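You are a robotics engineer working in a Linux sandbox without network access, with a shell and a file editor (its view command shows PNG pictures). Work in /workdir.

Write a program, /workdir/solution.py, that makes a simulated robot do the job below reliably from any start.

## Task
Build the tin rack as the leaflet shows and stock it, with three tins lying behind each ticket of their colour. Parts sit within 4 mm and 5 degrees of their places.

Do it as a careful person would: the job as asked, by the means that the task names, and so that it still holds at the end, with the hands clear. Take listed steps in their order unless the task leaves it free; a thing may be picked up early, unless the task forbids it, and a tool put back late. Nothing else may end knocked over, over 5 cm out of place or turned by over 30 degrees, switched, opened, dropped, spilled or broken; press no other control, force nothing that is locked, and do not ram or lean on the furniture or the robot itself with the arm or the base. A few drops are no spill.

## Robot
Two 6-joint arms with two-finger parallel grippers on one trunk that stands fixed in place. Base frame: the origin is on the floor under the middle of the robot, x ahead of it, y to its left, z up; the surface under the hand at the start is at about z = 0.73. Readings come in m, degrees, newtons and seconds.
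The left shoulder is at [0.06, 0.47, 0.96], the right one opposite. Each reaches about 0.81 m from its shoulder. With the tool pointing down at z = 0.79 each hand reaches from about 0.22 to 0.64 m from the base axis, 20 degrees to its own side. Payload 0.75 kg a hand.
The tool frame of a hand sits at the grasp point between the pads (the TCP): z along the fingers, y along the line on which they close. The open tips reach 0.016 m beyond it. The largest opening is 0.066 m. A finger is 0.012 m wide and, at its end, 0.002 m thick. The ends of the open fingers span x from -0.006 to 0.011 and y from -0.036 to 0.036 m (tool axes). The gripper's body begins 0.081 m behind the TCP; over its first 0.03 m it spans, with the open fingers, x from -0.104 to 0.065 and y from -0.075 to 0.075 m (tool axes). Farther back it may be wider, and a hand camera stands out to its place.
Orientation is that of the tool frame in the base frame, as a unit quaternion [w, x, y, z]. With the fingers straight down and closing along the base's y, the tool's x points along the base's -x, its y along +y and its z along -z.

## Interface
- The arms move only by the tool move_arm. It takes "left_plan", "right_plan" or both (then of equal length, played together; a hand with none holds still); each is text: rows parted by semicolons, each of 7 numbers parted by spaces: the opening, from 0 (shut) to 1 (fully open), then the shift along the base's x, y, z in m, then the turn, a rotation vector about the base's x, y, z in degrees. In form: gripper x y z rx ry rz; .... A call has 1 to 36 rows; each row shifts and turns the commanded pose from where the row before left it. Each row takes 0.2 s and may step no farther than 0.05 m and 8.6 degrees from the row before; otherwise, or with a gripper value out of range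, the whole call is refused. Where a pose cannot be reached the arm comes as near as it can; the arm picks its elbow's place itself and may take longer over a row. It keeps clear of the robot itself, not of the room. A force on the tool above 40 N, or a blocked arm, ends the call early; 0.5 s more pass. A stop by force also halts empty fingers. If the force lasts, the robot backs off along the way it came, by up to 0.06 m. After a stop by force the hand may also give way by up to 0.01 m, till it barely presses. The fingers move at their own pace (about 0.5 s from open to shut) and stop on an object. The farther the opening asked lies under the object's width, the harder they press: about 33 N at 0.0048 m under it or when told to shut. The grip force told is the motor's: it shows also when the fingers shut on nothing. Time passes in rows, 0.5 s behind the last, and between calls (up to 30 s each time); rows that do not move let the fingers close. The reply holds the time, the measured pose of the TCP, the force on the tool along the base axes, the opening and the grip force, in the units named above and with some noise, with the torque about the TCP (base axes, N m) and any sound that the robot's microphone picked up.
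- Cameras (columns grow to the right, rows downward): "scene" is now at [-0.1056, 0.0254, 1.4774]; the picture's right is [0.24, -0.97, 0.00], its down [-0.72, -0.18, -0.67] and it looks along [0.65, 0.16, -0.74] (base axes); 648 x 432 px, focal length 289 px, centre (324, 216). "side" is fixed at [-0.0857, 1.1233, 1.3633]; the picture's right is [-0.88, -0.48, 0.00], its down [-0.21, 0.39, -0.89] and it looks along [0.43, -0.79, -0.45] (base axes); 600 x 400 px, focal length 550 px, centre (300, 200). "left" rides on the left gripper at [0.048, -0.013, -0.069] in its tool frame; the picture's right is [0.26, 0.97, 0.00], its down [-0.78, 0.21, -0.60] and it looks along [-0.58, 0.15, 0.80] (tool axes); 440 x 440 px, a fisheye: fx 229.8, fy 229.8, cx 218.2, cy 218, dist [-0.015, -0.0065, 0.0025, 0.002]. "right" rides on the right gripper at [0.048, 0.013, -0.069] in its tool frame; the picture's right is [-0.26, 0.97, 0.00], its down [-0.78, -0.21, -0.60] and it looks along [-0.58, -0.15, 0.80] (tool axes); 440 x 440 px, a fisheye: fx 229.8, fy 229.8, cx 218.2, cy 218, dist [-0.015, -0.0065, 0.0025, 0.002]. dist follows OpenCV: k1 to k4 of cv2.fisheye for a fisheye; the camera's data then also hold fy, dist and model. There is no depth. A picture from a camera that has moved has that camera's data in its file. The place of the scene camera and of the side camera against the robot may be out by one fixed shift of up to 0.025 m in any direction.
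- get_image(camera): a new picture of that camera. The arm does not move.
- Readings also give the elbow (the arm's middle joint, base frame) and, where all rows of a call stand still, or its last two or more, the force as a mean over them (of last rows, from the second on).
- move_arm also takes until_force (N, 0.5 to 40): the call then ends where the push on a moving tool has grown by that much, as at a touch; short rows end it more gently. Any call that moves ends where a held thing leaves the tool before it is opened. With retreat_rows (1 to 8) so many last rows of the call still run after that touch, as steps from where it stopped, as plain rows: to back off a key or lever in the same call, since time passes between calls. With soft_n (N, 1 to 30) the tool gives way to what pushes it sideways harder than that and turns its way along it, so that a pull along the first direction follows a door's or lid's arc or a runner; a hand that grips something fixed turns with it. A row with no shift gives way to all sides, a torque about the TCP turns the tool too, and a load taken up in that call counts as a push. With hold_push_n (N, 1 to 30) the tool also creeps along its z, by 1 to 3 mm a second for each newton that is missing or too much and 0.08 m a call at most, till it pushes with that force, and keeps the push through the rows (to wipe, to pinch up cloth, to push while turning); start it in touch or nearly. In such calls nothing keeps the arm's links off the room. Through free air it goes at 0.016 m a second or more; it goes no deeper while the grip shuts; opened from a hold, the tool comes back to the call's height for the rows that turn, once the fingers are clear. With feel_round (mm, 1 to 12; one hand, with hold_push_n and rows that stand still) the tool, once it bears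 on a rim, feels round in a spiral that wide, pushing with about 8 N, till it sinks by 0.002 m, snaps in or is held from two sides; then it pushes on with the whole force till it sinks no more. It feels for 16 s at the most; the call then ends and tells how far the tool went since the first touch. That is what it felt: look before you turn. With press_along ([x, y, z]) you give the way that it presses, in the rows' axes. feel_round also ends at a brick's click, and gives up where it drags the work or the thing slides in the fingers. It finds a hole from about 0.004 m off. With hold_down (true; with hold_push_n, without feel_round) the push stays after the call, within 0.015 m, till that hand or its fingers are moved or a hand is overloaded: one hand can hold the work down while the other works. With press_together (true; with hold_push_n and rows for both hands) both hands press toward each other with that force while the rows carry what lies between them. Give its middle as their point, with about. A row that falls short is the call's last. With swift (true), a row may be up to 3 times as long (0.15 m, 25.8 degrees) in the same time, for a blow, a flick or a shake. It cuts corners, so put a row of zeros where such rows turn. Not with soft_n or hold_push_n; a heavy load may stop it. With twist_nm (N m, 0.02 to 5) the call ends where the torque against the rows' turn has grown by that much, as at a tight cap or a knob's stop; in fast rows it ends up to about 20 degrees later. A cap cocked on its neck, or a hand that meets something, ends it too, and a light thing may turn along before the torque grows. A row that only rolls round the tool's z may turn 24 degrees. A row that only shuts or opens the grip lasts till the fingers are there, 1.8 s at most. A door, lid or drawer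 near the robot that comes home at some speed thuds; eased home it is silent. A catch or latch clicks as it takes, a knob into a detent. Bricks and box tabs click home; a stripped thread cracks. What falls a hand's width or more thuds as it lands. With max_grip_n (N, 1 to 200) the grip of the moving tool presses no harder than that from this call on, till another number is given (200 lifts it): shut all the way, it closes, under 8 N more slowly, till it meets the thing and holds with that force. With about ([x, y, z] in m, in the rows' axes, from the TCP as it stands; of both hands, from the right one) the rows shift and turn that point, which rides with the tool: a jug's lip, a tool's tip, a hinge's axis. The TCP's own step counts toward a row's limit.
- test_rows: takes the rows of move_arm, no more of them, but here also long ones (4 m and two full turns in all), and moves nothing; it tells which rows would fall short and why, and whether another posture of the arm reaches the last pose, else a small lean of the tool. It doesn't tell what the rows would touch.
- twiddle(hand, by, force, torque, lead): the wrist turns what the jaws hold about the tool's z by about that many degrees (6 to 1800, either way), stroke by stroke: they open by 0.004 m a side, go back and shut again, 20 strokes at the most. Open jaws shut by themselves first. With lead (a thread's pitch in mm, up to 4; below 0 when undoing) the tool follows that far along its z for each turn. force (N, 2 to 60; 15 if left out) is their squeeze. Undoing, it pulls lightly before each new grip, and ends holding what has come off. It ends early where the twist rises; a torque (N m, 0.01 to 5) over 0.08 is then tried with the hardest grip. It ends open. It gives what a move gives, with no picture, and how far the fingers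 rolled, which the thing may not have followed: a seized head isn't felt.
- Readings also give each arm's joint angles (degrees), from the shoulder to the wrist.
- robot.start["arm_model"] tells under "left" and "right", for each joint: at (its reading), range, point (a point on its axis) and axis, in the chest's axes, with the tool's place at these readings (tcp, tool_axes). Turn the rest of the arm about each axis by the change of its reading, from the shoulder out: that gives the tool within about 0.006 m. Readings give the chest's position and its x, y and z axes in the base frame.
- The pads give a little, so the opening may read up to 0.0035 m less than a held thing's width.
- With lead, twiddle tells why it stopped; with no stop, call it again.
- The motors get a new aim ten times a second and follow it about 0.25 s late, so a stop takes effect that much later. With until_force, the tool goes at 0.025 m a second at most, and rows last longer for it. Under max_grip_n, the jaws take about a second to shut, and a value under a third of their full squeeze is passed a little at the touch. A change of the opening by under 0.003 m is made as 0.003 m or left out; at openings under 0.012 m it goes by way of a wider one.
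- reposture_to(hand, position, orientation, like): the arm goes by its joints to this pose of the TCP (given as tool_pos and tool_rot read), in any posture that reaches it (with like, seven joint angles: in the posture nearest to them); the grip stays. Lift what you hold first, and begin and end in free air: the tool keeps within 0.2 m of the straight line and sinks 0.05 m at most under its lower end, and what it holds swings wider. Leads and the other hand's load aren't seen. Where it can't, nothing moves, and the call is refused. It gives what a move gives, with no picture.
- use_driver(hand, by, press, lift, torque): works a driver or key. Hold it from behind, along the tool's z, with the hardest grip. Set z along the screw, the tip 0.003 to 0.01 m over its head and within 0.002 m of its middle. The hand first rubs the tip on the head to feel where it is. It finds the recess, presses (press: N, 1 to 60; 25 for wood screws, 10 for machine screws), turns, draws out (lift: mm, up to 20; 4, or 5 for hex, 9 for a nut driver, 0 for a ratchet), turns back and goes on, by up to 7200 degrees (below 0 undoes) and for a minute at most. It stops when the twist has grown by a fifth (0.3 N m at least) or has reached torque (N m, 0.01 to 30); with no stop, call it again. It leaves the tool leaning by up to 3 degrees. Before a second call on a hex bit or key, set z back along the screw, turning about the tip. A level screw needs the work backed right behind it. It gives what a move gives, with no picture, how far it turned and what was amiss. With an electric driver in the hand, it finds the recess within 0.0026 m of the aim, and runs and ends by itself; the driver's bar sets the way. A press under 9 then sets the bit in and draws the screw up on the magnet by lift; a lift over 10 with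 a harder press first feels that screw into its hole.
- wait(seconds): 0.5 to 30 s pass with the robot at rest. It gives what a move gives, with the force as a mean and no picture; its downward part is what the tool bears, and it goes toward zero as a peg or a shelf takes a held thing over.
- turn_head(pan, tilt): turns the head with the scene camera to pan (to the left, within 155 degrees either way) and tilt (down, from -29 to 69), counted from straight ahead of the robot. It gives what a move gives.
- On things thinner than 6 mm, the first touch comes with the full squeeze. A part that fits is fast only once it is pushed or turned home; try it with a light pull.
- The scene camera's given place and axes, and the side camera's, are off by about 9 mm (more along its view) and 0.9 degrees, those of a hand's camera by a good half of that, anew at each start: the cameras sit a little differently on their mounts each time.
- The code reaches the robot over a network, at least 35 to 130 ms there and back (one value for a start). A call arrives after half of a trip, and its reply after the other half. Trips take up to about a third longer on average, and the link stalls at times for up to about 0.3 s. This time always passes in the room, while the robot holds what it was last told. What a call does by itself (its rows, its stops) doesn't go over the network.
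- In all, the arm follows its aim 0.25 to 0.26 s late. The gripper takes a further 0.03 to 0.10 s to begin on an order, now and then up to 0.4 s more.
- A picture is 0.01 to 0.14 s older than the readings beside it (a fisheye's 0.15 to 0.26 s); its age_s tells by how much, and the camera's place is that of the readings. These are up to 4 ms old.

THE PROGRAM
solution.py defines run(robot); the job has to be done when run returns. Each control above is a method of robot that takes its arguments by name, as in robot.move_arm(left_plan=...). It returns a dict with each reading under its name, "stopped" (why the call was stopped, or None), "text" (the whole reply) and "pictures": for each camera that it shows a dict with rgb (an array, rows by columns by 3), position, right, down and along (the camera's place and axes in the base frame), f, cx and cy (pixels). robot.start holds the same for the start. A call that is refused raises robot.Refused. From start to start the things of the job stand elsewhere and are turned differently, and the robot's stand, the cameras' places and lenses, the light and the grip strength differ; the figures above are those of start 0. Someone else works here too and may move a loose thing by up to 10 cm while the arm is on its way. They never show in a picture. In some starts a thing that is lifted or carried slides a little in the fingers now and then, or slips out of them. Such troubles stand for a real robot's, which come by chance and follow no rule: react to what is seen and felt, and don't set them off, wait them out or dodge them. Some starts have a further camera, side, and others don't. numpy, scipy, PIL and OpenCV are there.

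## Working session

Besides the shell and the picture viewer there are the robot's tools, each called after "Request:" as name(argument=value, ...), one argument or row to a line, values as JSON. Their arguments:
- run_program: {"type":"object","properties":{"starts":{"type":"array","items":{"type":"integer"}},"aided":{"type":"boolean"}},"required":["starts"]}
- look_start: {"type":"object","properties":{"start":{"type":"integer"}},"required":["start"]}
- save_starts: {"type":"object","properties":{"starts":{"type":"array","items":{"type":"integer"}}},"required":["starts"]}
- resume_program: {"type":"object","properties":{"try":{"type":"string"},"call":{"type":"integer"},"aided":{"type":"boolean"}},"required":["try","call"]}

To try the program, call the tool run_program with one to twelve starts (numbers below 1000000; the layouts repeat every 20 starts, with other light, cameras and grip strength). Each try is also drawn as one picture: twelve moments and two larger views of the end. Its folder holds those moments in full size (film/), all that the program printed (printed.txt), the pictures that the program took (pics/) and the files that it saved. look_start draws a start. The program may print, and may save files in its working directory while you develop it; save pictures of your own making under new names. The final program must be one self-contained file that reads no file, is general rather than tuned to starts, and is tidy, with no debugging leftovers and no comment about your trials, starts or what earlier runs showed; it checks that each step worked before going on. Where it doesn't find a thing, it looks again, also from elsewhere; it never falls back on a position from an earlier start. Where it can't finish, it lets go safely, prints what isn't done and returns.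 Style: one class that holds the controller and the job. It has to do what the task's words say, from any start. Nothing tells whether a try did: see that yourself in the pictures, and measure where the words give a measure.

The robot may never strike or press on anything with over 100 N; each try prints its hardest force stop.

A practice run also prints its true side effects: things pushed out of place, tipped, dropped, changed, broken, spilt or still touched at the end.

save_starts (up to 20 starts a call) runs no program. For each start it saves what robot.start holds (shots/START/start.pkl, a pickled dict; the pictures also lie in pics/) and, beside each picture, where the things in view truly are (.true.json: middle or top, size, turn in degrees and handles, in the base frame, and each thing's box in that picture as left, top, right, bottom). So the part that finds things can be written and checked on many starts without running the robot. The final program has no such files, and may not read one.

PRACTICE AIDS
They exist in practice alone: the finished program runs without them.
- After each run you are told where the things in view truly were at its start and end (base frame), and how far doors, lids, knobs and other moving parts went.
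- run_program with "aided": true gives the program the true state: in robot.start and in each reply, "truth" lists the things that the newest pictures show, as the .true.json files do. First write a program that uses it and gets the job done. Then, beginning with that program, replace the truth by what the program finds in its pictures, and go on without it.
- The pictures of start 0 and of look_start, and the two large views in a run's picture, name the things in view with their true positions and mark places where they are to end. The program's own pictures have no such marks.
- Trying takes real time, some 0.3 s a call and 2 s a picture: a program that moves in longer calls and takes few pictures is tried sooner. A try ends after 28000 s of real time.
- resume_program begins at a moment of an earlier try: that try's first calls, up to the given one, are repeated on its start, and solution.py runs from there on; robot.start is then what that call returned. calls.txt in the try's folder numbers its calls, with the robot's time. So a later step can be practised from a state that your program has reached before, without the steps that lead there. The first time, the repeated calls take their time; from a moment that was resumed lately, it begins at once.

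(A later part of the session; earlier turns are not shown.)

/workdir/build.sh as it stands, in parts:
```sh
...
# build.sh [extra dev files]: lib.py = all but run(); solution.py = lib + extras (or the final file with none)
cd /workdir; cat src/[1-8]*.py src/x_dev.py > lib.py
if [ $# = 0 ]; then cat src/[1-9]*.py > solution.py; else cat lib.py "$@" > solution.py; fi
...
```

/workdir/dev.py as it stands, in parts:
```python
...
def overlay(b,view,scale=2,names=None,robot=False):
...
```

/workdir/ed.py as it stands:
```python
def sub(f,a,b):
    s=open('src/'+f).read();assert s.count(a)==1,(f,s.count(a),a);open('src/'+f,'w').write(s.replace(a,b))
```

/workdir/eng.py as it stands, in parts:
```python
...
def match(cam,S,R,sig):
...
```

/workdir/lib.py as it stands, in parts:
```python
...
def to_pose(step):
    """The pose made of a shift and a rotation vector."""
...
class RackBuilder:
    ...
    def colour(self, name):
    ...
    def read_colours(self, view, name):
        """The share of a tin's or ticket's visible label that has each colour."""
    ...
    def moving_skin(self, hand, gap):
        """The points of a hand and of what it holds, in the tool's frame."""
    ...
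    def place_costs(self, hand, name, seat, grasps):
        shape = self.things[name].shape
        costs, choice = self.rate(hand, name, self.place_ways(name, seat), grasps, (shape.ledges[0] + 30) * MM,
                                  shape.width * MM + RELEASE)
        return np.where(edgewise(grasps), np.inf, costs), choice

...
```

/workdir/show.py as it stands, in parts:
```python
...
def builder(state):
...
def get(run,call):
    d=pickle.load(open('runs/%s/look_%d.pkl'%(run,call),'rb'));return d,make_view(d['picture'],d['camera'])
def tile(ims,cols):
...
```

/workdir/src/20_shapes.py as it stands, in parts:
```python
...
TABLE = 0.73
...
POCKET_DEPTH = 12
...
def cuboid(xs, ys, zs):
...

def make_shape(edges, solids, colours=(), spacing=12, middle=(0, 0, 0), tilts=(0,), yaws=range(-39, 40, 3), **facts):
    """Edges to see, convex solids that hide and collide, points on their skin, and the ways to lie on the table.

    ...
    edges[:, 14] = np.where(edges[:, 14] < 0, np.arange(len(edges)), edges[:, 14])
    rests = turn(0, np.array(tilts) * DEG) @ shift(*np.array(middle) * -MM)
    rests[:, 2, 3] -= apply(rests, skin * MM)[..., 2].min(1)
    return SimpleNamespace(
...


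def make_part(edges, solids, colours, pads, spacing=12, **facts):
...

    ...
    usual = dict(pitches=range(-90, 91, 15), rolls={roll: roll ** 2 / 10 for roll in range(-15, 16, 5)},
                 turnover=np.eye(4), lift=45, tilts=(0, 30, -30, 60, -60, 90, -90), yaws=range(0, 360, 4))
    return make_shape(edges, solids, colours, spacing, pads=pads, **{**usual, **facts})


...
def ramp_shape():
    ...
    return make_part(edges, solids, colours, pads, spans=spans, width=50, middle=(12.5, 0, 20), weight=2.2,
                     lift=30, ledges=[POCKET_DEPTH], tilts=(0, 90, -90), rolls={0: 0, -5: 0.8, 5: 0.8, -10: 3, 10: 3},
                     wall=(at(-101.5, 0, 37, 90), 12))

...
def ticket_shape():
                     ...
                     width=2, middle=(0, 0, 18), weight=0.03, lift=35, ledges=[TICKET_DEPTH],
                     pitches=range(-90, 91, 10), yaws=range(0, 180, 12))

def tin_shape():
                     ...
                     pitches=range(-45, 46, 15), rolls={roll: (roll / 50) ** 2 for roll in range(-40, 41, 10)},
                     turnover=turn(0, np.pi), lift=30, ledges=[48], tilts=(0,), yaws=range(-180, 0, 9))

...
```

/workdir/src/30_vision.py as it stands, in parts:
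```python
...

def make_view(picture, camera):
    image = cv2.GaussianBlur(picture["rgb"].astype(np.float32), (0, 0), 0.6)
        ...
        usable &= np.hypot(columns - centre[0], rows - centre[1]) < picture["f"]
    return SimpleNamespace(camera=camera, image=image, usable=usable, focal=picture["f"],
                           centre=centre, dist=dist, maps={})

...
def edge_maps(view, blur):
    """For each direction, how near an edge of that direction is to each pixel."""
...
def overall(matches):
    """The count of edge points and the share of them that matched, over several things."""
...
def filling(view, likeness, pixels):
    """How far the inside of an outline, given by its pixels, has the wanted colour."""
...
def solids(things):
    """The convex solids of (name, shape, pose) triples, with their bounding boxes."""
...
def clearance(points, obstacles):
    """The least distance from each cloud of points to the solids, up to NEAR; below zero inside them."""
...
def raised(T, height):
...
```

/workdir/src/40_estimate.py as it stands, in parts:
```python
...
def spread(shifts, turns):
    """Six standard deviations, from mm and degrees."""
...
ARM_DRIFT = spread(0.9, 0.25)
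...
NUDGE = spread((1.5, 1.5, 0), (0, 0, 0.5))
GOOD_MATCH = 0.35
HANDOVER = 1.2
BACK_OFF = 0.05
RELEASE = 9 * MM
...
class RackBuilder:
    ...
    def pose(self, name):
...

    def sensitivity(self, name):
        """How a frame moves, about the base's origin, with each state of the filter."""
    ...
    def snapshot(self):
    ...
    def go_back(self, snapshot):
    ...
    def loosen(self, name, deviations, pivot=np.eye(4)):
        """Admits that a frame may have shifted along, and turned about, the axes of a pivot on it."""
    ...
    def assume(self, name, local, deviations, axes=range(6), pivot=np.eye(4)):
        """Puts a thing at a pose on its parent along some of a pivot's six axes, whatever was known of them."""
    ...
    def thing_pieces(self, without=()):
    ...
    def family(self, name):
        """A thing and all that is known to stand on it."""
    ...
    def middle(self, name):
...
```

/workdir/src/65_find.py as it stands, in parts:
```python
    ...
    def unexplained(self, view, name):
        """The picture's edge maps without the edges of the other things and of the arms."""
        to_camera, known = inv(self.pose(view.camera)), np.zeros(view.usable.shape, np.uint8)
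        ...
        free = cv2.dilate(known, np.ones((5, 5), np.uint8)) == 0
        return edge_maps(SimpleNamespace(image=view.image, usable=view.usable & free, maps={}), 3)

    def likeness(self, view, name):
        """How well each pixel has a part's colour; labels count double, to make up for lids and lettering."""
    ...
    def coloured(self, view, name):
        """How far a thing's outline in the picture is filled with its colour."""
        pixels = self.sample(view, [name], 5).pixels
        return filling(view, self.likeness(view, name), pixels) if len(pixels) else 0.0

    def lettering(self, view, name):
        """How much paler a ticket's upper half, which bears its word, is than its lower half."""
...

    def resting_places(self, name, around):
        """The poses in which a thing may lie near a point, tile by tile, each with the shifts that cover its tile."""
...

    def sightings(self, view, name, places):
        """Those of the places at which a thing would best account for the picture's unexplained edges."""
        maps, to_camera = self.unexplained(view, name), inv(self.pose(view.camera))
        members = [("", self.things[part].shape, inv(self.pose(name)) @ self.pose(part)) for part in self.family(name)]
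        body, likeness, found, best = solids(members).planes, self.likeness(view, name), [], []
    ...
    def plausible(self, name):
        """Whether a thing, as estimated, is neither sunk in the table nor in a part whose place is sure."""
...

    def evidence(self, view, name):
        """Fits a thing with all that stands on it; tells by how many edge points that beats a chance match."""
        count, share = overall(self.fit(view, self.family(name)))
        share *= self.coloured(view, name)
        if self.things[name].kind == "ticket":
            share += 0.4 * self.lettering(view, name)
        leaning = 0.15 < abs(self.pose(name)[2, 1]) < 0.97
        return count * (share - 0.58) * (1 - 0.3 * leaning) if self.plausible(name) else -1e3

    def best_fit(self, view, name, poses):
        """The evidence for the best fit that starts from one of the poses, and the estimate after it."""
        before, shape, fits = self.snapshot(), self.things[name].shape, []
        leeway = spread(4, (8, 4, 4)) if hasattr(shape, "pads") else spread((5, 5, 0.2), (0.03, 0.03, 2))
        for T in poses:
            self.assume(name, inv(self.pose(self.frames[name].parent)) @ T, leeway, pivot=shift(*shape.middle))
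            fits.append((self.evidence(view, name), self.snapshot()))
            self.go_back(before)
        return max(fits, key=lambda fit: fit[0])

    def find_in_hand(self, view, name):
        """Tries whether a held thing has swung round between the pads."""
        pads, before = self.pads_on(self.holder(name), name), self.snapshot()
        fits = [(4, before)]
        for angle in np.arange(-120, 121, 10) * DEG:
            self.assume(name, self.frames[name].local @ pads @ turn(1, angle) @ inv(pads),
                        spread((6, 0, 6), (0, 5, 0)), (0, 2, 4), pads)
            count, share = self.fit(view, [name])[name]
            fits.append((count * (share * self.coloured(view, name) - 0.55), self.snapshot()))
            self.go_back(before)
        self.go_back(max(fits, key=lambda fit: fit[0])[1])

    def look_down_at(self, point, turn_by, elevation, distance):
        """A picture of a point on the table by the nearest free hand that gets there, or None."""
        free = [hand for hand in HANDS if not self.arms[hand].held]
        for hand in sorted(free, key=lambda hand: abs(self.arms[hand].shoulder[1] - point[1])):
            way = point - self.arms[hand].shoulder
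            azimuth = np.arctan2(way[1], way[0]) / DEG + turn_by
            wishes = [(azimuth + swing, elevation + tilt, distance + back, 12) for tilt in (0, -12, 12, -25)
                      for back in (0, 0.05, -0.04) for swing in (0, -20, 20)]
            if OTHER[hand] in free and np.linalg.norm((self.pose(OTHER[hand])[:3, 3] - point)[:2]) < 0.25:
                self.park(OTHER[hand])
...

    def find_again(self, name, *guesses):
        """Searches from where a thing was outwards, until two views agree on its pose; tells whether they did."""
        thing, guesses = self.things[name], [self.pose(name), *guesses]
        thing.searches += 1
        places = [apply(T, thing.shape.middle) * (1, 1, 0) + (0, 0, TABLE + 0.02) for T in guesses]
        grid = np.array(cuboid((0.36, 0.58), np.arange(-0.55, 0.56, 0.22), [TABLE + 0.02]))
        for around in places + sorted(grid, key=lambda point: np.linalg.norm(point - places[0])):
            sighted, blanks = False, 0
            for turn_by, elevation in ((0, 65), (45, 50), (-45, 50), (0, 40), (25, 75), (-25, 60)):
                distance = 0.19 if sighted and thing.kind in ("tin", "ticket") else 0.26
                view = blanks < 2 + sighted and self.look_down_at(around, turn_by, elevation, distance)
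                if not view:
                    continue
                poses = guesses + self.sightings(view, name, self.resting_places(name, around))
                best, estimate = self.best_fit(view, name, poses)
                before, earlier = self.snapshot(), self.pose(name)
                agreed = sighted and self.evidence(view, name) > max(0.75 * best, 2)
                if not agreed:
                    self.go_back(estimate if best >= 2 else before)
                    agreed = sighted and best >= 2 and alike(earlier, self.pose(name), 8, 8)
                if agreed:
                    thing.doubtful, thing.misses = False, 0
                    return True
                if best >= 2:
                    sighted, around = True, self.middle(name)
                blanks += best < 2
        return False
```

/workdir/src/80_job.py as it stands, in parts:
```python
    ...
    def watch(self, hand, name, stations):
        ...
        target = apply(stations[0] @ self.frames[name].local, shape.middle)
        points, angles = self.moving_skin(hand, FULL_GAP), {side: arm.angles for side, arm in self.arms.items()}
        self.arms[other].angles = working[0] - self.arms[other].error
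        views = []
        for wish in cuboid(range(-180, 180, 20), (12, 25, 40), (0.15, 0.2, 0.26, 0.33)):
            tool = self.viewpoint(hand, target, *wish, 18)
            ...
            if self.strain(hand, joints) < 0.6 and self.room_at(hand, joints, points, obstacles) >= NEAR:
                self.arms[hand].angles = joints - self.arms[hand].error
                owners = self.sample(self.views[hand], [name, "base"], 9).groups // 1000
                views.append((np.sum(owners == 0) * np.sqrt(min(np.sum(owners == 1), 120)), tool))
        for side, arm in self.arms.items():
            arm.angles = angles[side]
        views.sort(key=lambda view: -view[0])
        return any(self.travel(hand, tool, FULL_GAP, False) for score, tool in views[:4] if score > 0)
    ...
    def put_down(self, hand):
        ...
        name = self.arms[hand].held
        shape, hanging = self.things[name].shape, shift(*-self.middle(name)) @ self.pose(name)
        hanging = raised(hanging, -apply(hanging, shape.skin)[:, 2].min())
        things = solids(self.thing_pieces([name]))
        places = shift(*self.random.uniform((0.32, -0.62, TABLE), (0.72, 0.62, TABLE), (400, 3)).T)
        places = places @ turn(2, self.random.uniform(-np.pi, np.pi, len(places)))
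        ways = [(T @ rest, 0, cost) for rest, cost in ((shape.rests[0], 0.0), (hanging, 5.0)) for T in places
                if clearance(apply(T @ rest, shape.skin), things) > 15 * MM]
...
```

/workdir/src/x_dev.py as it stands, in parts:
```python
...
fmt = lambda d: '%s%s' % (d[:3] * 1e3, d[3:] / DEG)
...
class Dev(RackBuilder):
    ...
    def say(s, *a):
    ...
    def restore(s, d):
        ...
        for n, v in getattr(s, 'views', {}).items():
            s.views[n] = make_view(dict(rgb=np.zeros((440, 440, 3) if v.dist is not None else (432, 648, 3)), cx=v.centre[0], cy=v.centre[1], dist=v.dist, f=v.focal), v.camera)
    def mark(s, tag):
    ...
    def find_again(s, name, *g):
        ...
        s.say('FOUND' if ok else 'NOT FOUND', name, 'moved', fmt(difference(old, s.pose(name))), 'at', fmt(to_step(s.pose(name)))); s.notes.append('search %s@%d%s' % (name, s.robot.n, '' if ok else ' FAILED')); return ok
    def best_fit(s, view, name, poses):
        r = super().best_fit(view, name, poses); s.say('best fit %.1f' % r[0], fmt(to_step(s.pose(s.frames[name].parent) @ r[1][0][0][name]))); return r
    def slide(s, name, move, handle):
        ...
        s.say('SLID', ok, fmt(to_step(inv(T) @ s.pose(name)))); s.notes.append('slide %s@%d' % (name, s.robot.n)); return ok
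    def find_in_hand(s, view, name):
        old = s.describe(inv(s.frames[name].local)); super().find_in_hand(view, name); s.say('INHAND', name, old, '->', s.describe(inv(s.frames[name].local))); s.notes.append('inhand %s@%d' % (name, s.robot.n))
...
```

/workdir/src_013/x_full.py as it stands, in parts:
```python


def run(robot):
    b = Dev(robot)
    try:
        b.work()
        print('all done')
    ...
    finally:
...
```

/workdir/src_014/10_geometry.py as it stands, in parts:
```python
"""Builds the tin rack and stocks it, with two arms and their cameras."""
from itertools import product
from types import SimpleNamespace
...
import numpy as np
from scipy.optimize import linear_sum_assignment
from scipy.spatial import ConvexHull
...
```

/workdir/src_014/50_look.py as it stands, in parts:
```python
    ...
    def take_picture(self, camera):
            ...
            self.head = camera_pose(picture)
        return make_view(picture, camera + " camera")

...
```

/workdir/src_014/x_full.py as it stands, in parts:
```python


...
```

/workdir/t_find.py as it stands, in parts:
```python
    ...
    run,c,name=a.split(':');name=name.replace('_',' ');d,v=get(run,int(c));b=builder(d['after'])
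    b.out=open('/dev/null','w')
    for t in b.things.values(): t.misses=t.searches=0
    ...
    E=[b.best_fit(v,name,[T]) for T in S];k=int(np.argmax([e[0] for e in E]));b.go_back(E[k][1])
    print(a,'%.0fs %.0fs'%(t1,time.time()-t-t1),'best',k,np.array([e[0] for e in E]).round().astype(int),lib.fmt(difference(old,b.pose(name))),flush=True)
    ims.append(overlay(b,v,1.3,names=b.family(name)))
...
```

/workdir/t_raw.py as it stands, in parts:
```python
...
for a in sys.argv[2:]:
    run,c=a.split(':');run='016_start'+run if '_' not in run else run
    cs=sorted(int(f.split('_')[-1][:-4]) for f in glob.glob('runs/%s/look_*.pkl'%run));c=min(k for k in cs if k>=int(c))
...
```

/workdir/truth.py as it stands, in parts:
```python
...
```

```bash
cd /workdir; rm -rf src_016; cp -r src src_016; cat > e.py <<'EOF'
from ed import sub
import re
s=open('src/65_find.py').read()
a=s.index('    def evidence(self'); b=s.index('    def find_in_hand')
s=s[:a]+'''    def evidence(self, view, name):
        """Fits a thing with all that stands on it; tells by how many edge points that beats a chance match."""
        self.loosen(view.camera.split()[0], ARM_DRIFT)
        with self.posed(view.angles):
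            count, share = overall(self.fit(view, self.family(name)))
            share *= self.coloured(view, name)
            if self.things[name].kind == "ticket":
                share += 0.4 * self.lettering(view, name)
        return count * (share - 0.58)

    def try_pose(self, name, T, views, leeway=1):
        """What comes of fitting a thing to some views from a pose; the estimate stays as it is."""
        before, shape = self.snapshot(), self.things[name].shape
        deviations = spread(4, (8, 4, 4)) if hasattr(shape, "pads") else spread((5, 5, 0.2), (0.03, 0.03, 2))
        self.assume(name, inv(self.pose(self.frames[name].parent)) @ T, leeway * deviations, pivot=shift(*shape.middle))
        scores = np.array([self.evidence(view, name) for view in views])
        leaning = 0.15 < abs(self.pose(name)[2, 1]) < 0.97 and self.things[name].kind != "tin"
        fit = SimpleNamespace(total=scores.sum() * (1 - 0.3 * leaning) if self.plausible(name) else -np.inf,
                              shown=np.sum(scores > 2), views=views, pose=self.pose(name), estimate=self.snapshot())
        self.go_back(before)
        return fit

    def leaders(self, name, fits):
        """The four best fits that put a thing in different places."""
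        shape, best = self.things[name].shape, []
        for fit in sorted(fits, key=lambda fit: -fit.total):
            points = apply(fit.pose, shape.skin)[:, None]
            if all(clearance(points, solids([(name, shape, other.pose)])).max() > 8 * MM for other in best):
                best.append(fit)
        return best[:4]

    def weigh_up(self, name, views, starts, earlier):
        """The leading fits to all views, out of the earlier ones and those that the newest view gives from the starts."""
        fits = self.leaders(name, [self.try_pose(name, T, views[-1:]) for T in starts])
        fits = self.leaders(name, fits + [self.try_pose(name, fit.pose, fit.views, 2.5) for fit in fits * 2])
        if len(views) > 1:
            fits = ([self.try_pose(name, fit.pose, views[::-1]) for fit in fits]
                    + [self.try_pose(name, fit.pose, fit.views + views[-1:]) for fit in earlier])
        return self.leaders(name, fits)

'''+s[b:]
a=s.index('    def find_again(self')
s=s[:a]+'''    def find_again(self, name, *guesses):
        """Searches from where a thing was outwards, until several views single out its pose; tells whether they did."""
        thing, guesses = self.things[name], [self.pose(name), *guesses]
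        thing.searches += 1
        places = [apply(T, thing.shape.middle) * (1, 1, 0) + (0, 0, TABLE + 0.02) for T in guesses]
        grid = np.array(cuboid((0.36, 0.58), np.arange(-0.55, 0.56, 0.22), [TABLE + 0.02]))
        for around in places + sorted(grid, key=lambda point: np.linalg.norm(point - places[0])):
            views, fits, sighted = [], [], False
            for turn_by, elevation in ((0, 65), (45, 50), (-45, 50), (0, 40), (25, 75), (-25, 60)):
                distance = 0.28 if thing.kind not in ("tin", "ticket") else 0.19 if sighted else 0.26
                view = (sighted or len(views) < 2) and self.look_down_at(around, turn_by, elevation, distance)
                if not view:
                    continue
                views.append(view)
                starts = guesses + self.sightings(view, name, self.resting_places(name, around))
                best, *others = fits = self.weigh_up(name, views, starts, fits)
                lead = 0.6 + 0.08 * len(views)
                if best.shown >= 2 and best.total > 4 and all(fit.total < lead * best.total for fit in others):
                    self.go_back(best.estimate)
                    thing.doubtful, thing.misses = False, 0
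                    return True
                sighted = best.total > 2
                if sighted:
                    around = apply(best.pose, thing.shape.middle)
        return False
'''
open('src/65_find.py','w').write(s)
sub('10_geometry.py','from itertools import product','from contextlib import contextmanager\nfrom itertools import product')
sub('40_estimate.py','''    def sensitivity(self, name):''','''    @contextmanager
    def posed(self, angles):
        """Reckons for a while with other joint readings of one arm or both."""
        now = {hand: self.arms[hand].angles for hand in angles}
        for hand in angles:
            self.arms[hand].angles = angles[hand]
        yield
        for hand in angles:
            self.arms[hand].angles = now[hand]

    def sensitivity(self, name):''')
sub('50_look.py','''        return make_view(picture, camera + " camera")''','''        return make_view(picture, camera + " camera", {hand: arm.angles for hand, arm in self.arms.items()})''')
sub('30_vision.py','def make_view(picture, camera):','def make_view(picture, camera, angles):')
sub('30_vision.py','''    return SimpleNamespace(camera=camera, image=image, usable=usable, focal=picture["f"],
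                           centre=centre, dist=dist, maps={})''','''    return SimpleNamespace(camera=camera, angles=angles, image=image, usable=usable, focal=picture["f"],
                           centre=centre, dist=dist, maps={})''')
sub('80_job.py','''        points, angles = self.moving_skin(hand, FULL_GAP), {side: arm.angles for side, arm in self.arms.items()}
        self.arms[other].angles = working[0] - self.arms[other].error
        views = []
''','''        points, views = self.moving_skin(hand, FULL_GAP), []
''')
sub('80_job.py','''                self.arms[hand].angles = joints - self.arms[hand].error
                owners = self.sample(self.views[hand], [name, "base"], 9).groups // 1000
''','''                with self.posed({hand: joints - self.arms[hand].error, other: working[0] - self.arms[other].error}):
                    owners = self.sample(self.views[hand], [name, "base"], 9).groups // 1000
''')
sub('80_job.py','''        for side, arm in self.arms.items():
            arm.angles = angles[side]
''','')
sub('x_dev.py',"dist=v.dist, f=v.focal), v.camera)","dist=v.dist, f=v.focal), v.camera, {})")
sub('x_dev.py','''    def best_fit(s, view, name, poses):
        r = super().best_fit(view, name, poses); s.say('best fit %.1f' % r[0], fmt(to_step(s.pose(s.frames[name].parent) @ r[1][0][0][name]))); return r''',
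'''    def weigh_up(s, name, *a):
        r = super().weigh_up(name, *a); s.say('best fit', ' '.join('%.0f/%d' % (f.total, f.shown) for f in r), fmt(to_step(r[0].pose))); return r''')
# tins: on end, or leaning
sub('20_shapes.py','''def make_shape(edges, solids, colours=(), spacing=12, middle=(0, 0, 0), tilts=(0,), yaws=range(-39, 40, 3), **facts):''',
'''def make_shape(edges, solids, colours=(), spacing=12, middle=(0, 0, 0),
               tilts=(0,), leans=(0,), yaws=range(-39, 40, 3), **facts):''')
sub('20_shapes.py','''    rests = turn(0, np.array(tilts) * DEG) @ shift(*np.array(middle) * -MM)
''','''    rests = np.array([turn(1, lean * DEG) @ turn(0, tilt * DEG) for lean, tilt in product(leans, tilts)])
    rests = rests @ shift(*np.array(middle) * -MM)
''')
sub('20_shapes.py','''tilts=(0,), yaws=range(-180, 0, 9))''','''
                     tilts=(0,), leans=range(0, 180, 20), yaws=range(-180, 0, 12))'''.lstrip(' ').rstrip())
EOF
python e.py; sed -i 's/ledges=\[48\], $/ledges=[48],/' src/20_shapes.py; ./build.sh src/x_full.py
sed -i "s/return d,make_view(d\['picture'\],d\['camera'\])/return d,make_view(d['picture'],d['camera'],{h:a.angles for h,a in d['after']['arms'].items()})/" show.py
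cat > t_seq.py <<'EOF'
"""t_seq.py RUN:name_N:call,call,... : the search over recorded views"""
from show import *
import time
ims=[]
for a in sys.argv[2:]:
    run,name,cs=a.split(':');name=name.replace('_',' ');run='016_start'+run if '_' not in run else run
    views,fits,around=[],[],None
    for c in cs.split(','):
        d,v=get(run,int(c));b=builder(d['after']);b.out=open('/dev/null','w')
        if around is None: g=b.pose(name);around=b.middle(name)
        b.things[name].doubtful=True
        views.append(v);t=time.time()
        S=[g]+b.sightings(v,name,b.resting_places(name,around));t1=time.time()-t
        best,*others=fits=b.weigh_up(name,views,S,fits)
        ok=best.shown>=2 and best.total>4 and all(f.total<(0.6+0.08*len(views))*best.total for f in others)
        print(run[4:],name,c,'%.0fs %.0fs'%(t1,time.time()-t-t1),' '.join('%.0f/%d'%(f.total,f.shown) for f in fits),lib.fmt(to_step(best.pose)),'OK' if ok else '',flush=True)
        if best.total>2: around=apply(best.pose,b.things[name].shape.middle)
        if ok: break
    b.go_back(best.estimate);im=np.ascontiguousarray(overlay(b,v,1.0,names=b.family(name)));cv2.putText(im,'%s:%s'%(run[4:],c),(3,18),0,0.6,(255,255,255),2);ims.append(im)
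cv2.imwrite('v/%s.png'%sys.argv[1],tile(ims,4))
EOF
export OMP_NUM_THREADS=1 OPENBLAS_NUM_THREADS=1
(python t_seq.py s1 32:ramp_2:71,73,75,77,80,82 33:ramp_3:35,37,39,41 30:ramp_4:101,103,105,107 24:ramp_4:78,81,83,85,87 > o1.txt 2>&1 &) ; python t_seq.py s2 23:tin_17:338,340,342 33:tin_16:453,455,457 25:tin_18:397,399,401 21:ramp_4:75,77,79 > o2.txt 2>&1; sleep 100; cat o1.txt o2.txt
```

```text
start32 ramp 2 71 11s 4s -2/0 -2/0 -3/0 -7/0 [390.17 389.07 731.13][  0.68  -0.28 -28.41] 
start32 ramp 2 73 10s 6s -14/0 -17/0 -18/0 -21/0 [603.13 490.46 730.3 ][  0.   0. -72.] 
start32 ramp 2 75 8s 6s -21/0 -24/0 -26/0 -26/0 [594.98 448.93 850.18][-78.18  87.68 -67.48] 
start32 ramp 2 77 5s 7s -22/0 -23/0 -24/0 -31/0 [602.02 492.63 730.44][  2.16   0.04 -70.55] 
start32 ramp 2 80 7s 8s 101/4 -24/0 -26/0 -26/0 [462.29 336.67 763.98][-20.05  -6.68 -35.77] OK
start33 ramp 3 35 7s 3s 14/1 7/1 5/1 1/0 [406.27 180.3  754.33][-13.64   8.18  -1.6 ] 
start33 ramp 3 37 8s 6s 59/2 -12/1 -13/1 -15/0 [425.63 167.79 739.54][  0.35  35.58 175.36] OK
start30 ramp 4 101 7s 3s 28/1 25/1 13/1 12/1 [417.76  14.73 792.3 ][-90.82  22.91 -11.95] 
start30 ramp 4 103 7s 5s 36/2 19/1 14/2 11/2 [411.3   10.2  777.44][-89.7   13.81 -19.09] OK
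start24 ramp 4 78 7s 3s 18/1 10/1 10/1 4/1 [457.54  51.21 759.59][-86.09  12.12 -10.4 ] 
start24 ramp 4 81 6s 5s 13/1 5/1 -5/1 -8/0 [496.79  68.78 762.03][65.39  0.01 -6.7 ] 
start24 ramp 4 83 7s 6s 34/2 3/2 2/2 -8/2 [497.36  68.71 761.79][65.41 -0.01 -6.77] OK
start23 tin 17 338 2s 4s -3/0 -7/0 -8/0 -9/0 [412.59 -30.55 808.99][118.    54.88 -79.99] 
start23 tin 17 340 4s 6s -13/0 -15/0 -16/0 -18/0 [412.28 -32.77 809.8 ][114.5   51.31 -81.93] 
start23 tin 17 342 2s 5s -10/0 -11/0 -12/0 -18/0 [420.33 -40.5  802.88][  7.28  79.21 -11.55] 
start33 tin 16 453 3s 4s 6/1 -18/0 -21/0 -56/0 [470.79 -61.64 810.41][  80.25   27.32 -124.85] 
start33 tin 16 455 3s 6s 0/0 -19/0 -23/0 -40/0 [470.39 -60.95 811.29][  81.3    27.36 -122.51] 
start33 tin 16 457 2s 6s 1/0 -25/0 -26/0 -45/0 [470.57 -60.77 811.46][  81.04   27.74 -122.51] 
start25 tin 18 397 2s 3s 15/1 6/1 -5/0 -21/0 [427.45 -67.62 812.71][169.04  -2.25 -53.32] 
start25 tin 18 399 3s 5s 43/2 -11/1 -44/0 -46/0 [428.07 -67.78 812.28][169.51  -2.6  -52.91] OK
start21 ramp 4 75 8s 4s 47/1 -1/0 -1/0 -18/0 [401.28 237.43 770.18][ -48.15   85.69 -104.48] 
start21 ramp 4 77 7s 5s 44/1 20/1 -5/0 -19/0 [402.35 237.43 770.06][ -47.75   84.73 -105.24] 
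start21 ramp 4 79 7s 6s 97/3 -7/0 -16/0 -158/0 [401.87 236.75 770.49][ -45.72   80.64 -107.13] OK
```

```bash
cd /workdir; python -c "
import cv2,numpy as np
a=cv2.imread('v/s1.png');b=cv2.imread('v/s2.png');cv2.imwrite('v/s.png',np.vstack([a,b]))"
```

```text
(no output)
```

View /workdir/v/s.png

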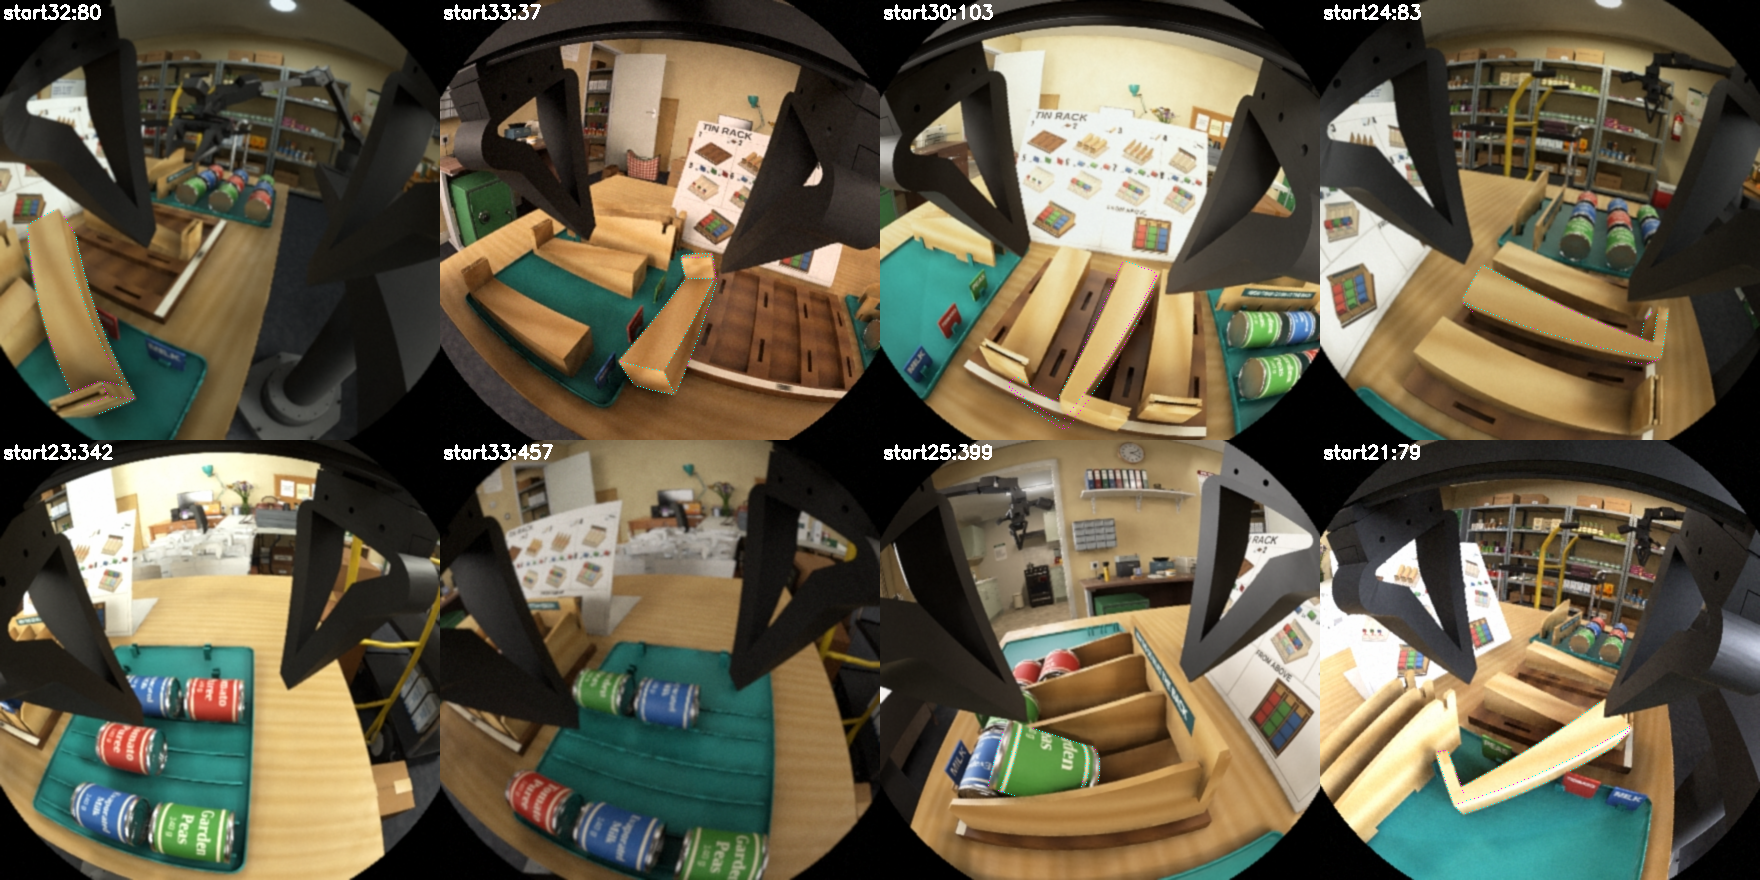

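```bash
cd /workdir; cat > e.py <<'EOF'
from ed import sub
sub('65_find.py','''        """The picture's edge maps without the edges of the other things and of the arms."""''','''        """The view without the arms and without the edges of the other things."""''')
sub('65_find.py','''        return edge_maps(SimpleNamespace(image=view.image, usable=view.usable & free, maps={}), 3)''',
'''        return SimpleNamespace(**{**vars(view), "usable": view.usable & free, "maps": {}})''')
sub('65_find.py','''        maps, to_camera = self.unexplained(view, name), inv(self.pose(view.camera))
''','''        maps, to_camera = edge_maps(view, 3), inv(self.pose(view.camera))
''')
sub('65_find.py','''                views.append(view)
                starts = guesses + self.sightings(view, name,''','''                views.append(self.unexplained(view, name))
                starts = guesses + self.sightings(views[-1], name,''')
sub('65_find.py','''        """How far a thing's outline in the picture is filled with its colour."""
        pixels = self.sample(view, [name], 5).pixels
        return filling(view, self.likeness(view, name), pixels) if len(pixels) else 0.0
''','''        """How far a thing's outline in the picture, or a tin's label, is filled with its colour."""
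        pixels = self.sample(view, [name], 5).pixels
        label = 2 * self.read_colours(view, name)[self.colour(name)] if self.things[name].kind == "tin" else 0
        return np.clip(label, filling(view, self.likeness(view, name), pixels), 1) if len(pixels) else 0.0
''')
EOF
python e.py;  ./build.sh src/x_full.py; sed -i 's/views.append(v);t=/v0=v;v=b.unexplained(v,name);views.append(v);t=/; s/overlay(b,v,1.0/overlay(b,v0,1.0/' t_seq.py
export OMP_NUM_THREADS=1 OPENBLAS_NUM_THREADS=1
python t_seq.py s1 32:ramp_2:71,73,75,77,80,82 33:ramp_3:35,37,39,41 30:ramp_4:101,103,105,107 24:ramp_4:78,81,83,85,87 > o1.txt 2>&1 & python t_seq.py s2 23:tin_17:338,340 33:tin_16:453,455 30:ramp_4:75,78,80,82 21:ramp_4:75,77,79 > o2.txt 2>&1; wait; cat o1.txt o2.txt | sed -E 's/ +/ /g'
```

```text
start32 ramp 2 71 6s 3s -2/0 -9/0 -10/0 -10/0 [390.15 388.97 730. ][ -0.08 0.25 -28.51] 
start32 ramp 2 73 6s 5s -8/1 -19/0 -59/0 -65/0 [567.14 475.89 731.9 ][ 0.64 2.71 -88.12] 
start32 ramp 2 75 4s 5s -18/0 -19/0 -58/1 -87/0 [603.13 490.46 730.3 ][ 0. 0. -72.] 
start32 ramp 2 77 3s 6s -15/0 -23/0 -58/1 -72/0 [566.7 475.78 731.77][ 0.39 3.08 -88.16] 
start32 ramp 2 80 4s 7s -17/0 -22/0 -34/2 -63/1 [566.51 476.07 732.07][ 0.52 2.89 -88.2 ] 
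start32 ramp 2 82 4s 8s -17/1 -30/0 -58/1 -60/1 [566.71 476.16 732.5 ][ 0.47 3. -88.39] 
start33 ramp 3 35 6s 3s 3/1 2/1 2/1 0/0 [424.53 164.31 731.16][-24.66 0.28 -1.34] 
start33 ramp 3 37 5s 5s -4/1 -12/0 -16/1 -18/1 [422.89 165.84 737.37][-24.9 3.77 -1.52] 
start33 ramp 3 39 3s 6s -16/0 -18/1 -19/0 -23/1 [451.59 28.76 771.26][ -16.72 -125.33 -126.94] 
start33 ramp 3 41 4s 7s -7/1 -20/1 -33/0 -54/1 [453.26 166.94 728.46][ 1.11 18.33 176.43] 
start30 ramp 4 101 5s 3s 31/1 26/1 13/1 8/1 [414.14 14.49 787.66][-90.54 18.41 -14.74] 
start30 ramp 4 103 5s 5s 38/2 36/2 25/1 -11/1 [409.67 10.31 779.34][-89.58 14. -18.84] 
start30 ramp 4 105 6s 6s 20/2 20/2 12/2 7/2 [419.48 11.75 777.23][-90.93 15.61 -16.36] 
start30 ramp 4 107 5s 7s 38/3 1/2 -5/2 -18/2 [436.97 42.57 770.32][88.06 -7.75 -8.51] OK
start24 ramp 4 78 5s 3s 13/1 13/1 11/1 6/1 [447.24 55.41 762.98][-82.24 6.35 -13.75] 
start24 ramp 4 81 5s 5s 11/1 -6/1 -12/1 -13/1 [484.47 42.9 778.13][-102.94 12.73 -11.37] 
start24 ramp 4 83 5s 6s 48/3 12/2 -10/1 -11/1 [490.24 73.27 768.29][65.6 -1.04 -5.64] OK
start23 tin 17 338 1s 3s -0/0 -8/0 -9/0 -13/0 [423.01 -7.99 796.12][ 130.15 16.33 -113.84] 
start23 tin 17 340 2s 5s 2/0 -6/0 -7/0 -8/0 [416.53 -22.73 793.55][ 8.88 83.87 -9.5 ] 
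start33 tin 16 453 1s 3s 8/1 3/1 2/0 -5/0 [470.59 -61.11 812.01][ 85.55 20.47 -129.16] 
start33 tin 16 455 2s 5s 14/2 -9/0 -14/0 -17/0 [470.52 -61.02 811.53][ 84.94 20.08 -128.54] OK
start30 ramp 4 75 5s 3s 19/1 14/1 13/1 12/1 [416.34 16.04 780.33][-90.91 14.91 -17.33] 
start30 ramp 4 78 5s 5s 27/2 25/1 -14/1 -35/0 [435.85 46.73 775.64][95.6 -8.46 -8.63] 
start30 ramp 4 80 5s 6s 28/2 12/2 3/0 -26/1 [437.3 44.25 768.7 ][87.45 -8.23 -8.22] OK
start21 ramp 4 75 6s 3s -4/0 -19/0 -21/0 -23/0 [449.39 240.72 758.94][ 59.57 -95.69 -80.62] 
start21 ramp 4 77 5s 5s 60/2 3/1 -24/0 -85/0 [403.16 235.44 767.84][ -45.89 80.6 -107.67] OK
```

```bash
cd /workdir; cat > e.py <<'EOF'
from ed import sub
s=open('src/65_find.py').read()
a=s.index('    def resting_places(self'); b=s.index('    def sightings')
s=s[:a]+'''    def relief(self, name, around, reach):
        """How high all other things stand over the table, on a grid of so many cells to each side of a point."""
        unsure = [other for other, thing in self.things.items() if thing.doubtful]
        ground = solids(self.thing_pieces(unsure + self.family(name)))
        steps, levels = np.arange(-reach, reach + 1) * CELL, np.arange(0, 130, 2) * MM
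        grid = np.array(cuboid(around[0] + steps, around[1] + steps, [TABLE]))
        inside = clearance(grid[:, None, None] + np.outer(levels + 3 * MM, (0, 0, 1))[:, None], ground) < 2.5 * MM
        return (inside * levels).max(1).reshape(len(steps), -1).astype(np.float32)

    def resting_places(self, name, around):
        """The poses in which a thing would lie steady near a point, tile by tile, each with its shifts on that tile."""
        shape, steps = self.things[name].shape, np.arange(-25, 26) * CELL
        core = shape.skin - np.clip(shape.skin - shape.middle, -5 * MM, 5 * MM)
        reach = int(np.linalg.norm(core - shape.middle, axis=1).max() / CELL) + 1
        windows = sliding_window_view(self.relief(name, around, reach + 25), (51, 51))
        places = np.array(cuboid(around[0] + steps, around[1] + steps, [TABLE]))
        tiles = np.arange(51 * 51).reshape(3, 17, 3, 17).swapaxes(1, 2).reshape(9, -1)
        for yaw in shape.yaws:
            poses = turn(2, yaw * DEG) @ shape.rests
            cells = np.rint(apply(poses, core)[..., :2] / CELL).astype(int) + reach
            depths = -apply(poses, shape.skin)[..., 2].astype(np.float32)
            heights = np.array([[(windows[tuple(cell[depth > 0].T)] + depth[depth > 0, None, None]).max(0).ravel()
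                                 for cell, depth in zip(*row)] for row in zip(cells, depths)])
            steady = heights < minimum_filter(heights, (3, 3, 1)) + 0.5 * MM
            for rest, tile in product(np.ndindex(poses.shape[:2]), tiles):
                chosen = tile[steady[rest][tile]]
                if len(chosen):
                    points = places[chosen] + np.outer(heights[rest][chosen], (0, 0, 1))
                    yield shift(*points.mean(0)) @ poses[rest], points - points.mean(0)

'''+s[b:]
open('src/65_find.py','w').write(s)
sub('10_geometry.py','from scipy.optimize import','from numpy.lib.stride_tricks import sliding_window_view\nfrom scipy.ndimage import minimum_filter\nfrom scipy.optimize import')
sub('40_estimate.py','GOOD_MATCH = 0.35\n','GOOD_MATCH = 0.35\nCELL = 6 * MM\n')
sub('20_shapes.py','''    rests = np.array([turn(1, lean * DEG) @ turn(0, tilt * DEG) for lean, tilt in product(leans, tilts)])
    rests = rests @ shift(*np.array(middle) * -MM)
    rests[:, 2, 3] -= apply(rests, skin * MM)[..., 2].min(1)
''','''    rests = turn(1, np.array(leans) * DEG) @ turn(0, np.array(tilts) * DEG)[:, None] @ shift(*np.array(middle) * -MM)
''')
sub('20_shapes.py','''lift=45, tilts=(0, 30, -30, 60, -60, 90, -90), yaws=range(0, 360, 4))''','''lift=45,
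                 tilts=range(-105, 106, 15), leans=range(-18, 19, 6), yaws=range(0, 360, 5))''')
sub('20_shapes.py','''ledges=[POCKET_DEPTH], tilts=(0, 90, -90), rolls''','''ledges=[POCKET_DEPTH], rolls''')
sub('20_shapes.py','''pitches=range(-90, 91, 10), yaws=range(0, 180, 12))''','''pitches=range(-90, 91, 10), leans=range(-30, 31, 15), yaws=range(0, 180, 12))''')
sub('20_shapes.py','''leans=range(0, 180, 20), yaws=range(-180, 0, 12))''','''leans=range(-90, 91, 10), yaws=range(-180, 0, 10))''')
sub('80_job.py','''        shape, hanging = self.things[name].shape, shift(*-self.middle(name)) @ self.pose(name)
        hanging = raised(hanging, -apply(hanging, shape.skin)[:, 2].min())
''','''        shape = self.things[name].shape
        rests = [raised(T, -apply(T, shape.skin)[:, 2].min())
                 for T in (shift(*-shape.middle), shift(*-self.middle(name)) @ self.pose(name))]
''')
sub('80_job.py','for rest, cost in ((shape.rests[0], 0.0), (hanging, 5.0)) for T','for rest, cost in zip(rests, (0.0, 5.0)) for T')
EOF
python e.py;  ./build.sh src/x_full.py
export OMP_NUM_THREADS=1 OPENBLAS_NUM_THREADS=1
python t_seq.py s1 32:ramp_2:71,73,75,77 33:ramp_3:35,37,39,41 30:ramp_4:101,103,105,107 24:ramp_4:78,81,83,85,87 > o1.txt 2>&1 & python t_seq.py s2 23:tin_17:338,340 33:tin_16:453,455 30:ramp_4:75,78,80,82 21:ramp_4:75,77,79 > o2.txt 2>&1; wait; cat o1.txt o2.txt | sed -E 's/ +/ /g'
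```

```text
Still running in the background as job /tmp/bash_jobs.1000/104a30ffd34d (pid 9720).
```

```bash
cd /workdir; cat o1.txt o2.txt | sed -E 's/ +/ /g'
```

```text
start32 ramp 2 71 52s 4s 49/1 3/1 -0/0 -3/0 [462.07 336.33 764.55][-20.35 -5.98 -35.79] 
start32 ramp 2 73 63s 7s 68/2 -18/0 -53/0 -55/0 [463.16 335.94 765.03][-20.06 -6.61 -35.85] OK
start33 ramp 3 35 49s 4s 28/1 11/1 3/1 3/1 [424.06 167.95 739.27][ 0.47 35.68 175.08] 
start33 ramp 3 37 45s 6s 56/2 4/2 0/1 -14/0 [425.6 167.8 739.56][ 0.36 35.52 175.37] OK
start30 ramp 4 101 54s 4s 31/1 26/1 19/1 16/1 [414.5 14.34 787.37][-90.44 18.5 -14.67] 
start30 ramp 4 103 49s 5s 35/2 34/2 27/1 14/1 [407.35 11.38 771.23][-89.13 16.76 -15.82] 
start30 ramp 4 105 50s 6s 24/2 21/2 20/2 -70/1 [436.1 41.69 768.57][86.67 -7.8 -7.88] 
start30 ramp 4 107 44s 7s 36/3 27/4 0/2 -39/1 [436.34 41.44 768.49][86.78 -7.66 -7.94] OK
start24 ramp 4 78 45s 3s 18/1 17/1 15/1 10/1 [478.92 44.89 790.28][-112.53 15.07 -9.64] 
start24 ramp 4 81 56s 5s 2/1 1/1 -16/1 -16/1 [444.98 51.75 758.43][-87.45 13.21 -11.68] 
start23 tin 17 338 5s 4s 0/0 -1/0 -3/0 -3/0 [414.45 -5.31 815.71][ 35.16 51.02 -64.44] 
start23 tin 17 340 6s 6s -2/0 -5/0 -9/0 -13/0 [417.41 -25.88 795.83][-38.93 -91.47 -41.37] 
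start33 tin 16 453 3s 4s 6/1 -4/0 -5/0 -10/0 [470.38 -61.45 811.26][ 83.49 21.6 -128.42] 
start33 tin 16 455 3s 5s 11/2 -12/0 -15/0 -15/0 [470.34 -61.1 811.54][ 84.19 21.19 -128.33] OK
start30 ramp 4 75 61s 4s 21/1 17/1 15/1 13/1 [416.86 15.94 779.98][-90.91 16.01 -16.87] 
start30 ramp 4 78 68s 6s 28/2 21/1 -2/1 -16/1 [435.71 46.66 776.02][95.58 -8.48 -8.61] OK
start21 ramp 4 75 54s 4s 28/1 21/1 14/1 12/1 [404.33 234.83 766.26][ -44.54 77.93 -108.92] 
start21 ramp 4 77 51s 6s 59/2 27/2 -17/1 -18/1 [402.32 235.36 768.95][ -45.99 80.59 -107.83] OK
```

```bash
cd /workdir; cat > t_zoom.py <<'EOF'
"""t_zoom.py RUN:call:name:x,y,z,rx,ry,rz ... fit from a pose and zoom"""
from show import *
ims=[]
for a in sys.argv[1:]:
    run,c,name,p=a.split(':');name=name.replace('_',' ');run='016_start'+run if '_' not in run else run
    d,v=get(run,int(c));b=builder(d['after']);b.things[name].doubtful=True
    T=to_pose(np.array([float(x) for x in p.split(',')])*spread(1,1))
    f=max((b.try_pose(name,T,[v],k) for k in (0.3,0.5,1,1)),key=lambda f:f.total);b.go_back(f.estimate)
    print(a,f.total,b.fit(v,[name]),b.coloured(v,name),lib.fmt(to_step(b.pose(name))))
    S=2.6 if 'ramp' in name else 5;im=overlay(b,v,S,names=[name]);px=440-b.sample(v,[name],5).pixels;m=((px.min(0)+px.max(0))/2*S).astype(int)
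    im=np.pad(im,((280,280),(280,280),(0,0)))[m[1]:m[1]+560,m[0]:m[0]+560];ims.append(im)
cv2.imwrite('v/s.png',tile(ims,3))
EOF
export OMP_NUM_THREADS=1 OPENBLAS_NUM_THREADS=1; python t_zoom.py 30:103:ramp_4:436.3,41.4,768.5,86.8,-7.7,-7.9 30:107:ramp_4:436.3,41.4,768.5,86.8,-7.7,-7.9 24:81:ramp_4:497.4,68.7,761.8,65.4,0,-6.8 23:338:tin_17:416.5,-22.7,793.5,8.9,83.9,-9.5 23:340:tin_17:416.5,-22.7,793.5,8.9,83.9,-9.5 33:453:tin_16:470.3,-61.1,811.5,84.2,21.2,-128.3
```

```text
30:103:ramp_4:436.3,41.4,768.5,86.8,-7.7,-7.9 16.8 {'ramp 4': (137, np.float64(0.6861313868613139))} 1.0 [436.78  44.03 773.5 ][93.17 -8.22 -8.15]
30:107:ramp_4:436.3,41.4,768.5,86.8,-7.7,-7.9 10.560000000000004 {'ramp 4': (117, np.float64(0.6666666666666666))} 1.0 [436.57  42.   769.09][87.03 -7.88 -8.42]
24:81:ramp_4:497.4,68.7,761.8,65.4,0,-6.8 12.194000000000003 {'ramp 4': (151, np.float64(0.695364238410596))} 1.0 [496.78  68.92 762.66][65.86  0.12 -6.73]
23:338:tin_17:416.5,-22.7,793.5,8.9,83.9,-9.5 -0.8066139483451825 {'tin 17': (22, np.float64(0.5909090909090909))} 0.8367859125137329 [414.43 -24.   792.93][11.46 84.08 -7.03]
23:340:tin_17:416.5,-22.7,793.5,8.9,83.9,-9.5 1.700000000000001 {'tin 17': (36, np.float64(0.8055555555555556))} 1.0 [418.4  -22.99 793.53][ 8.61 81.69 -9.23]
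33:453:tin_16:470.3,-61.1,811.5,84.2,21.2,-128.3 8.379999999999999 {'tin 16': (39, np.float64(0.7948717948717948))} 1.0 [470.58 -61.22 811.51][  84.15   21.33 -128.36]
```

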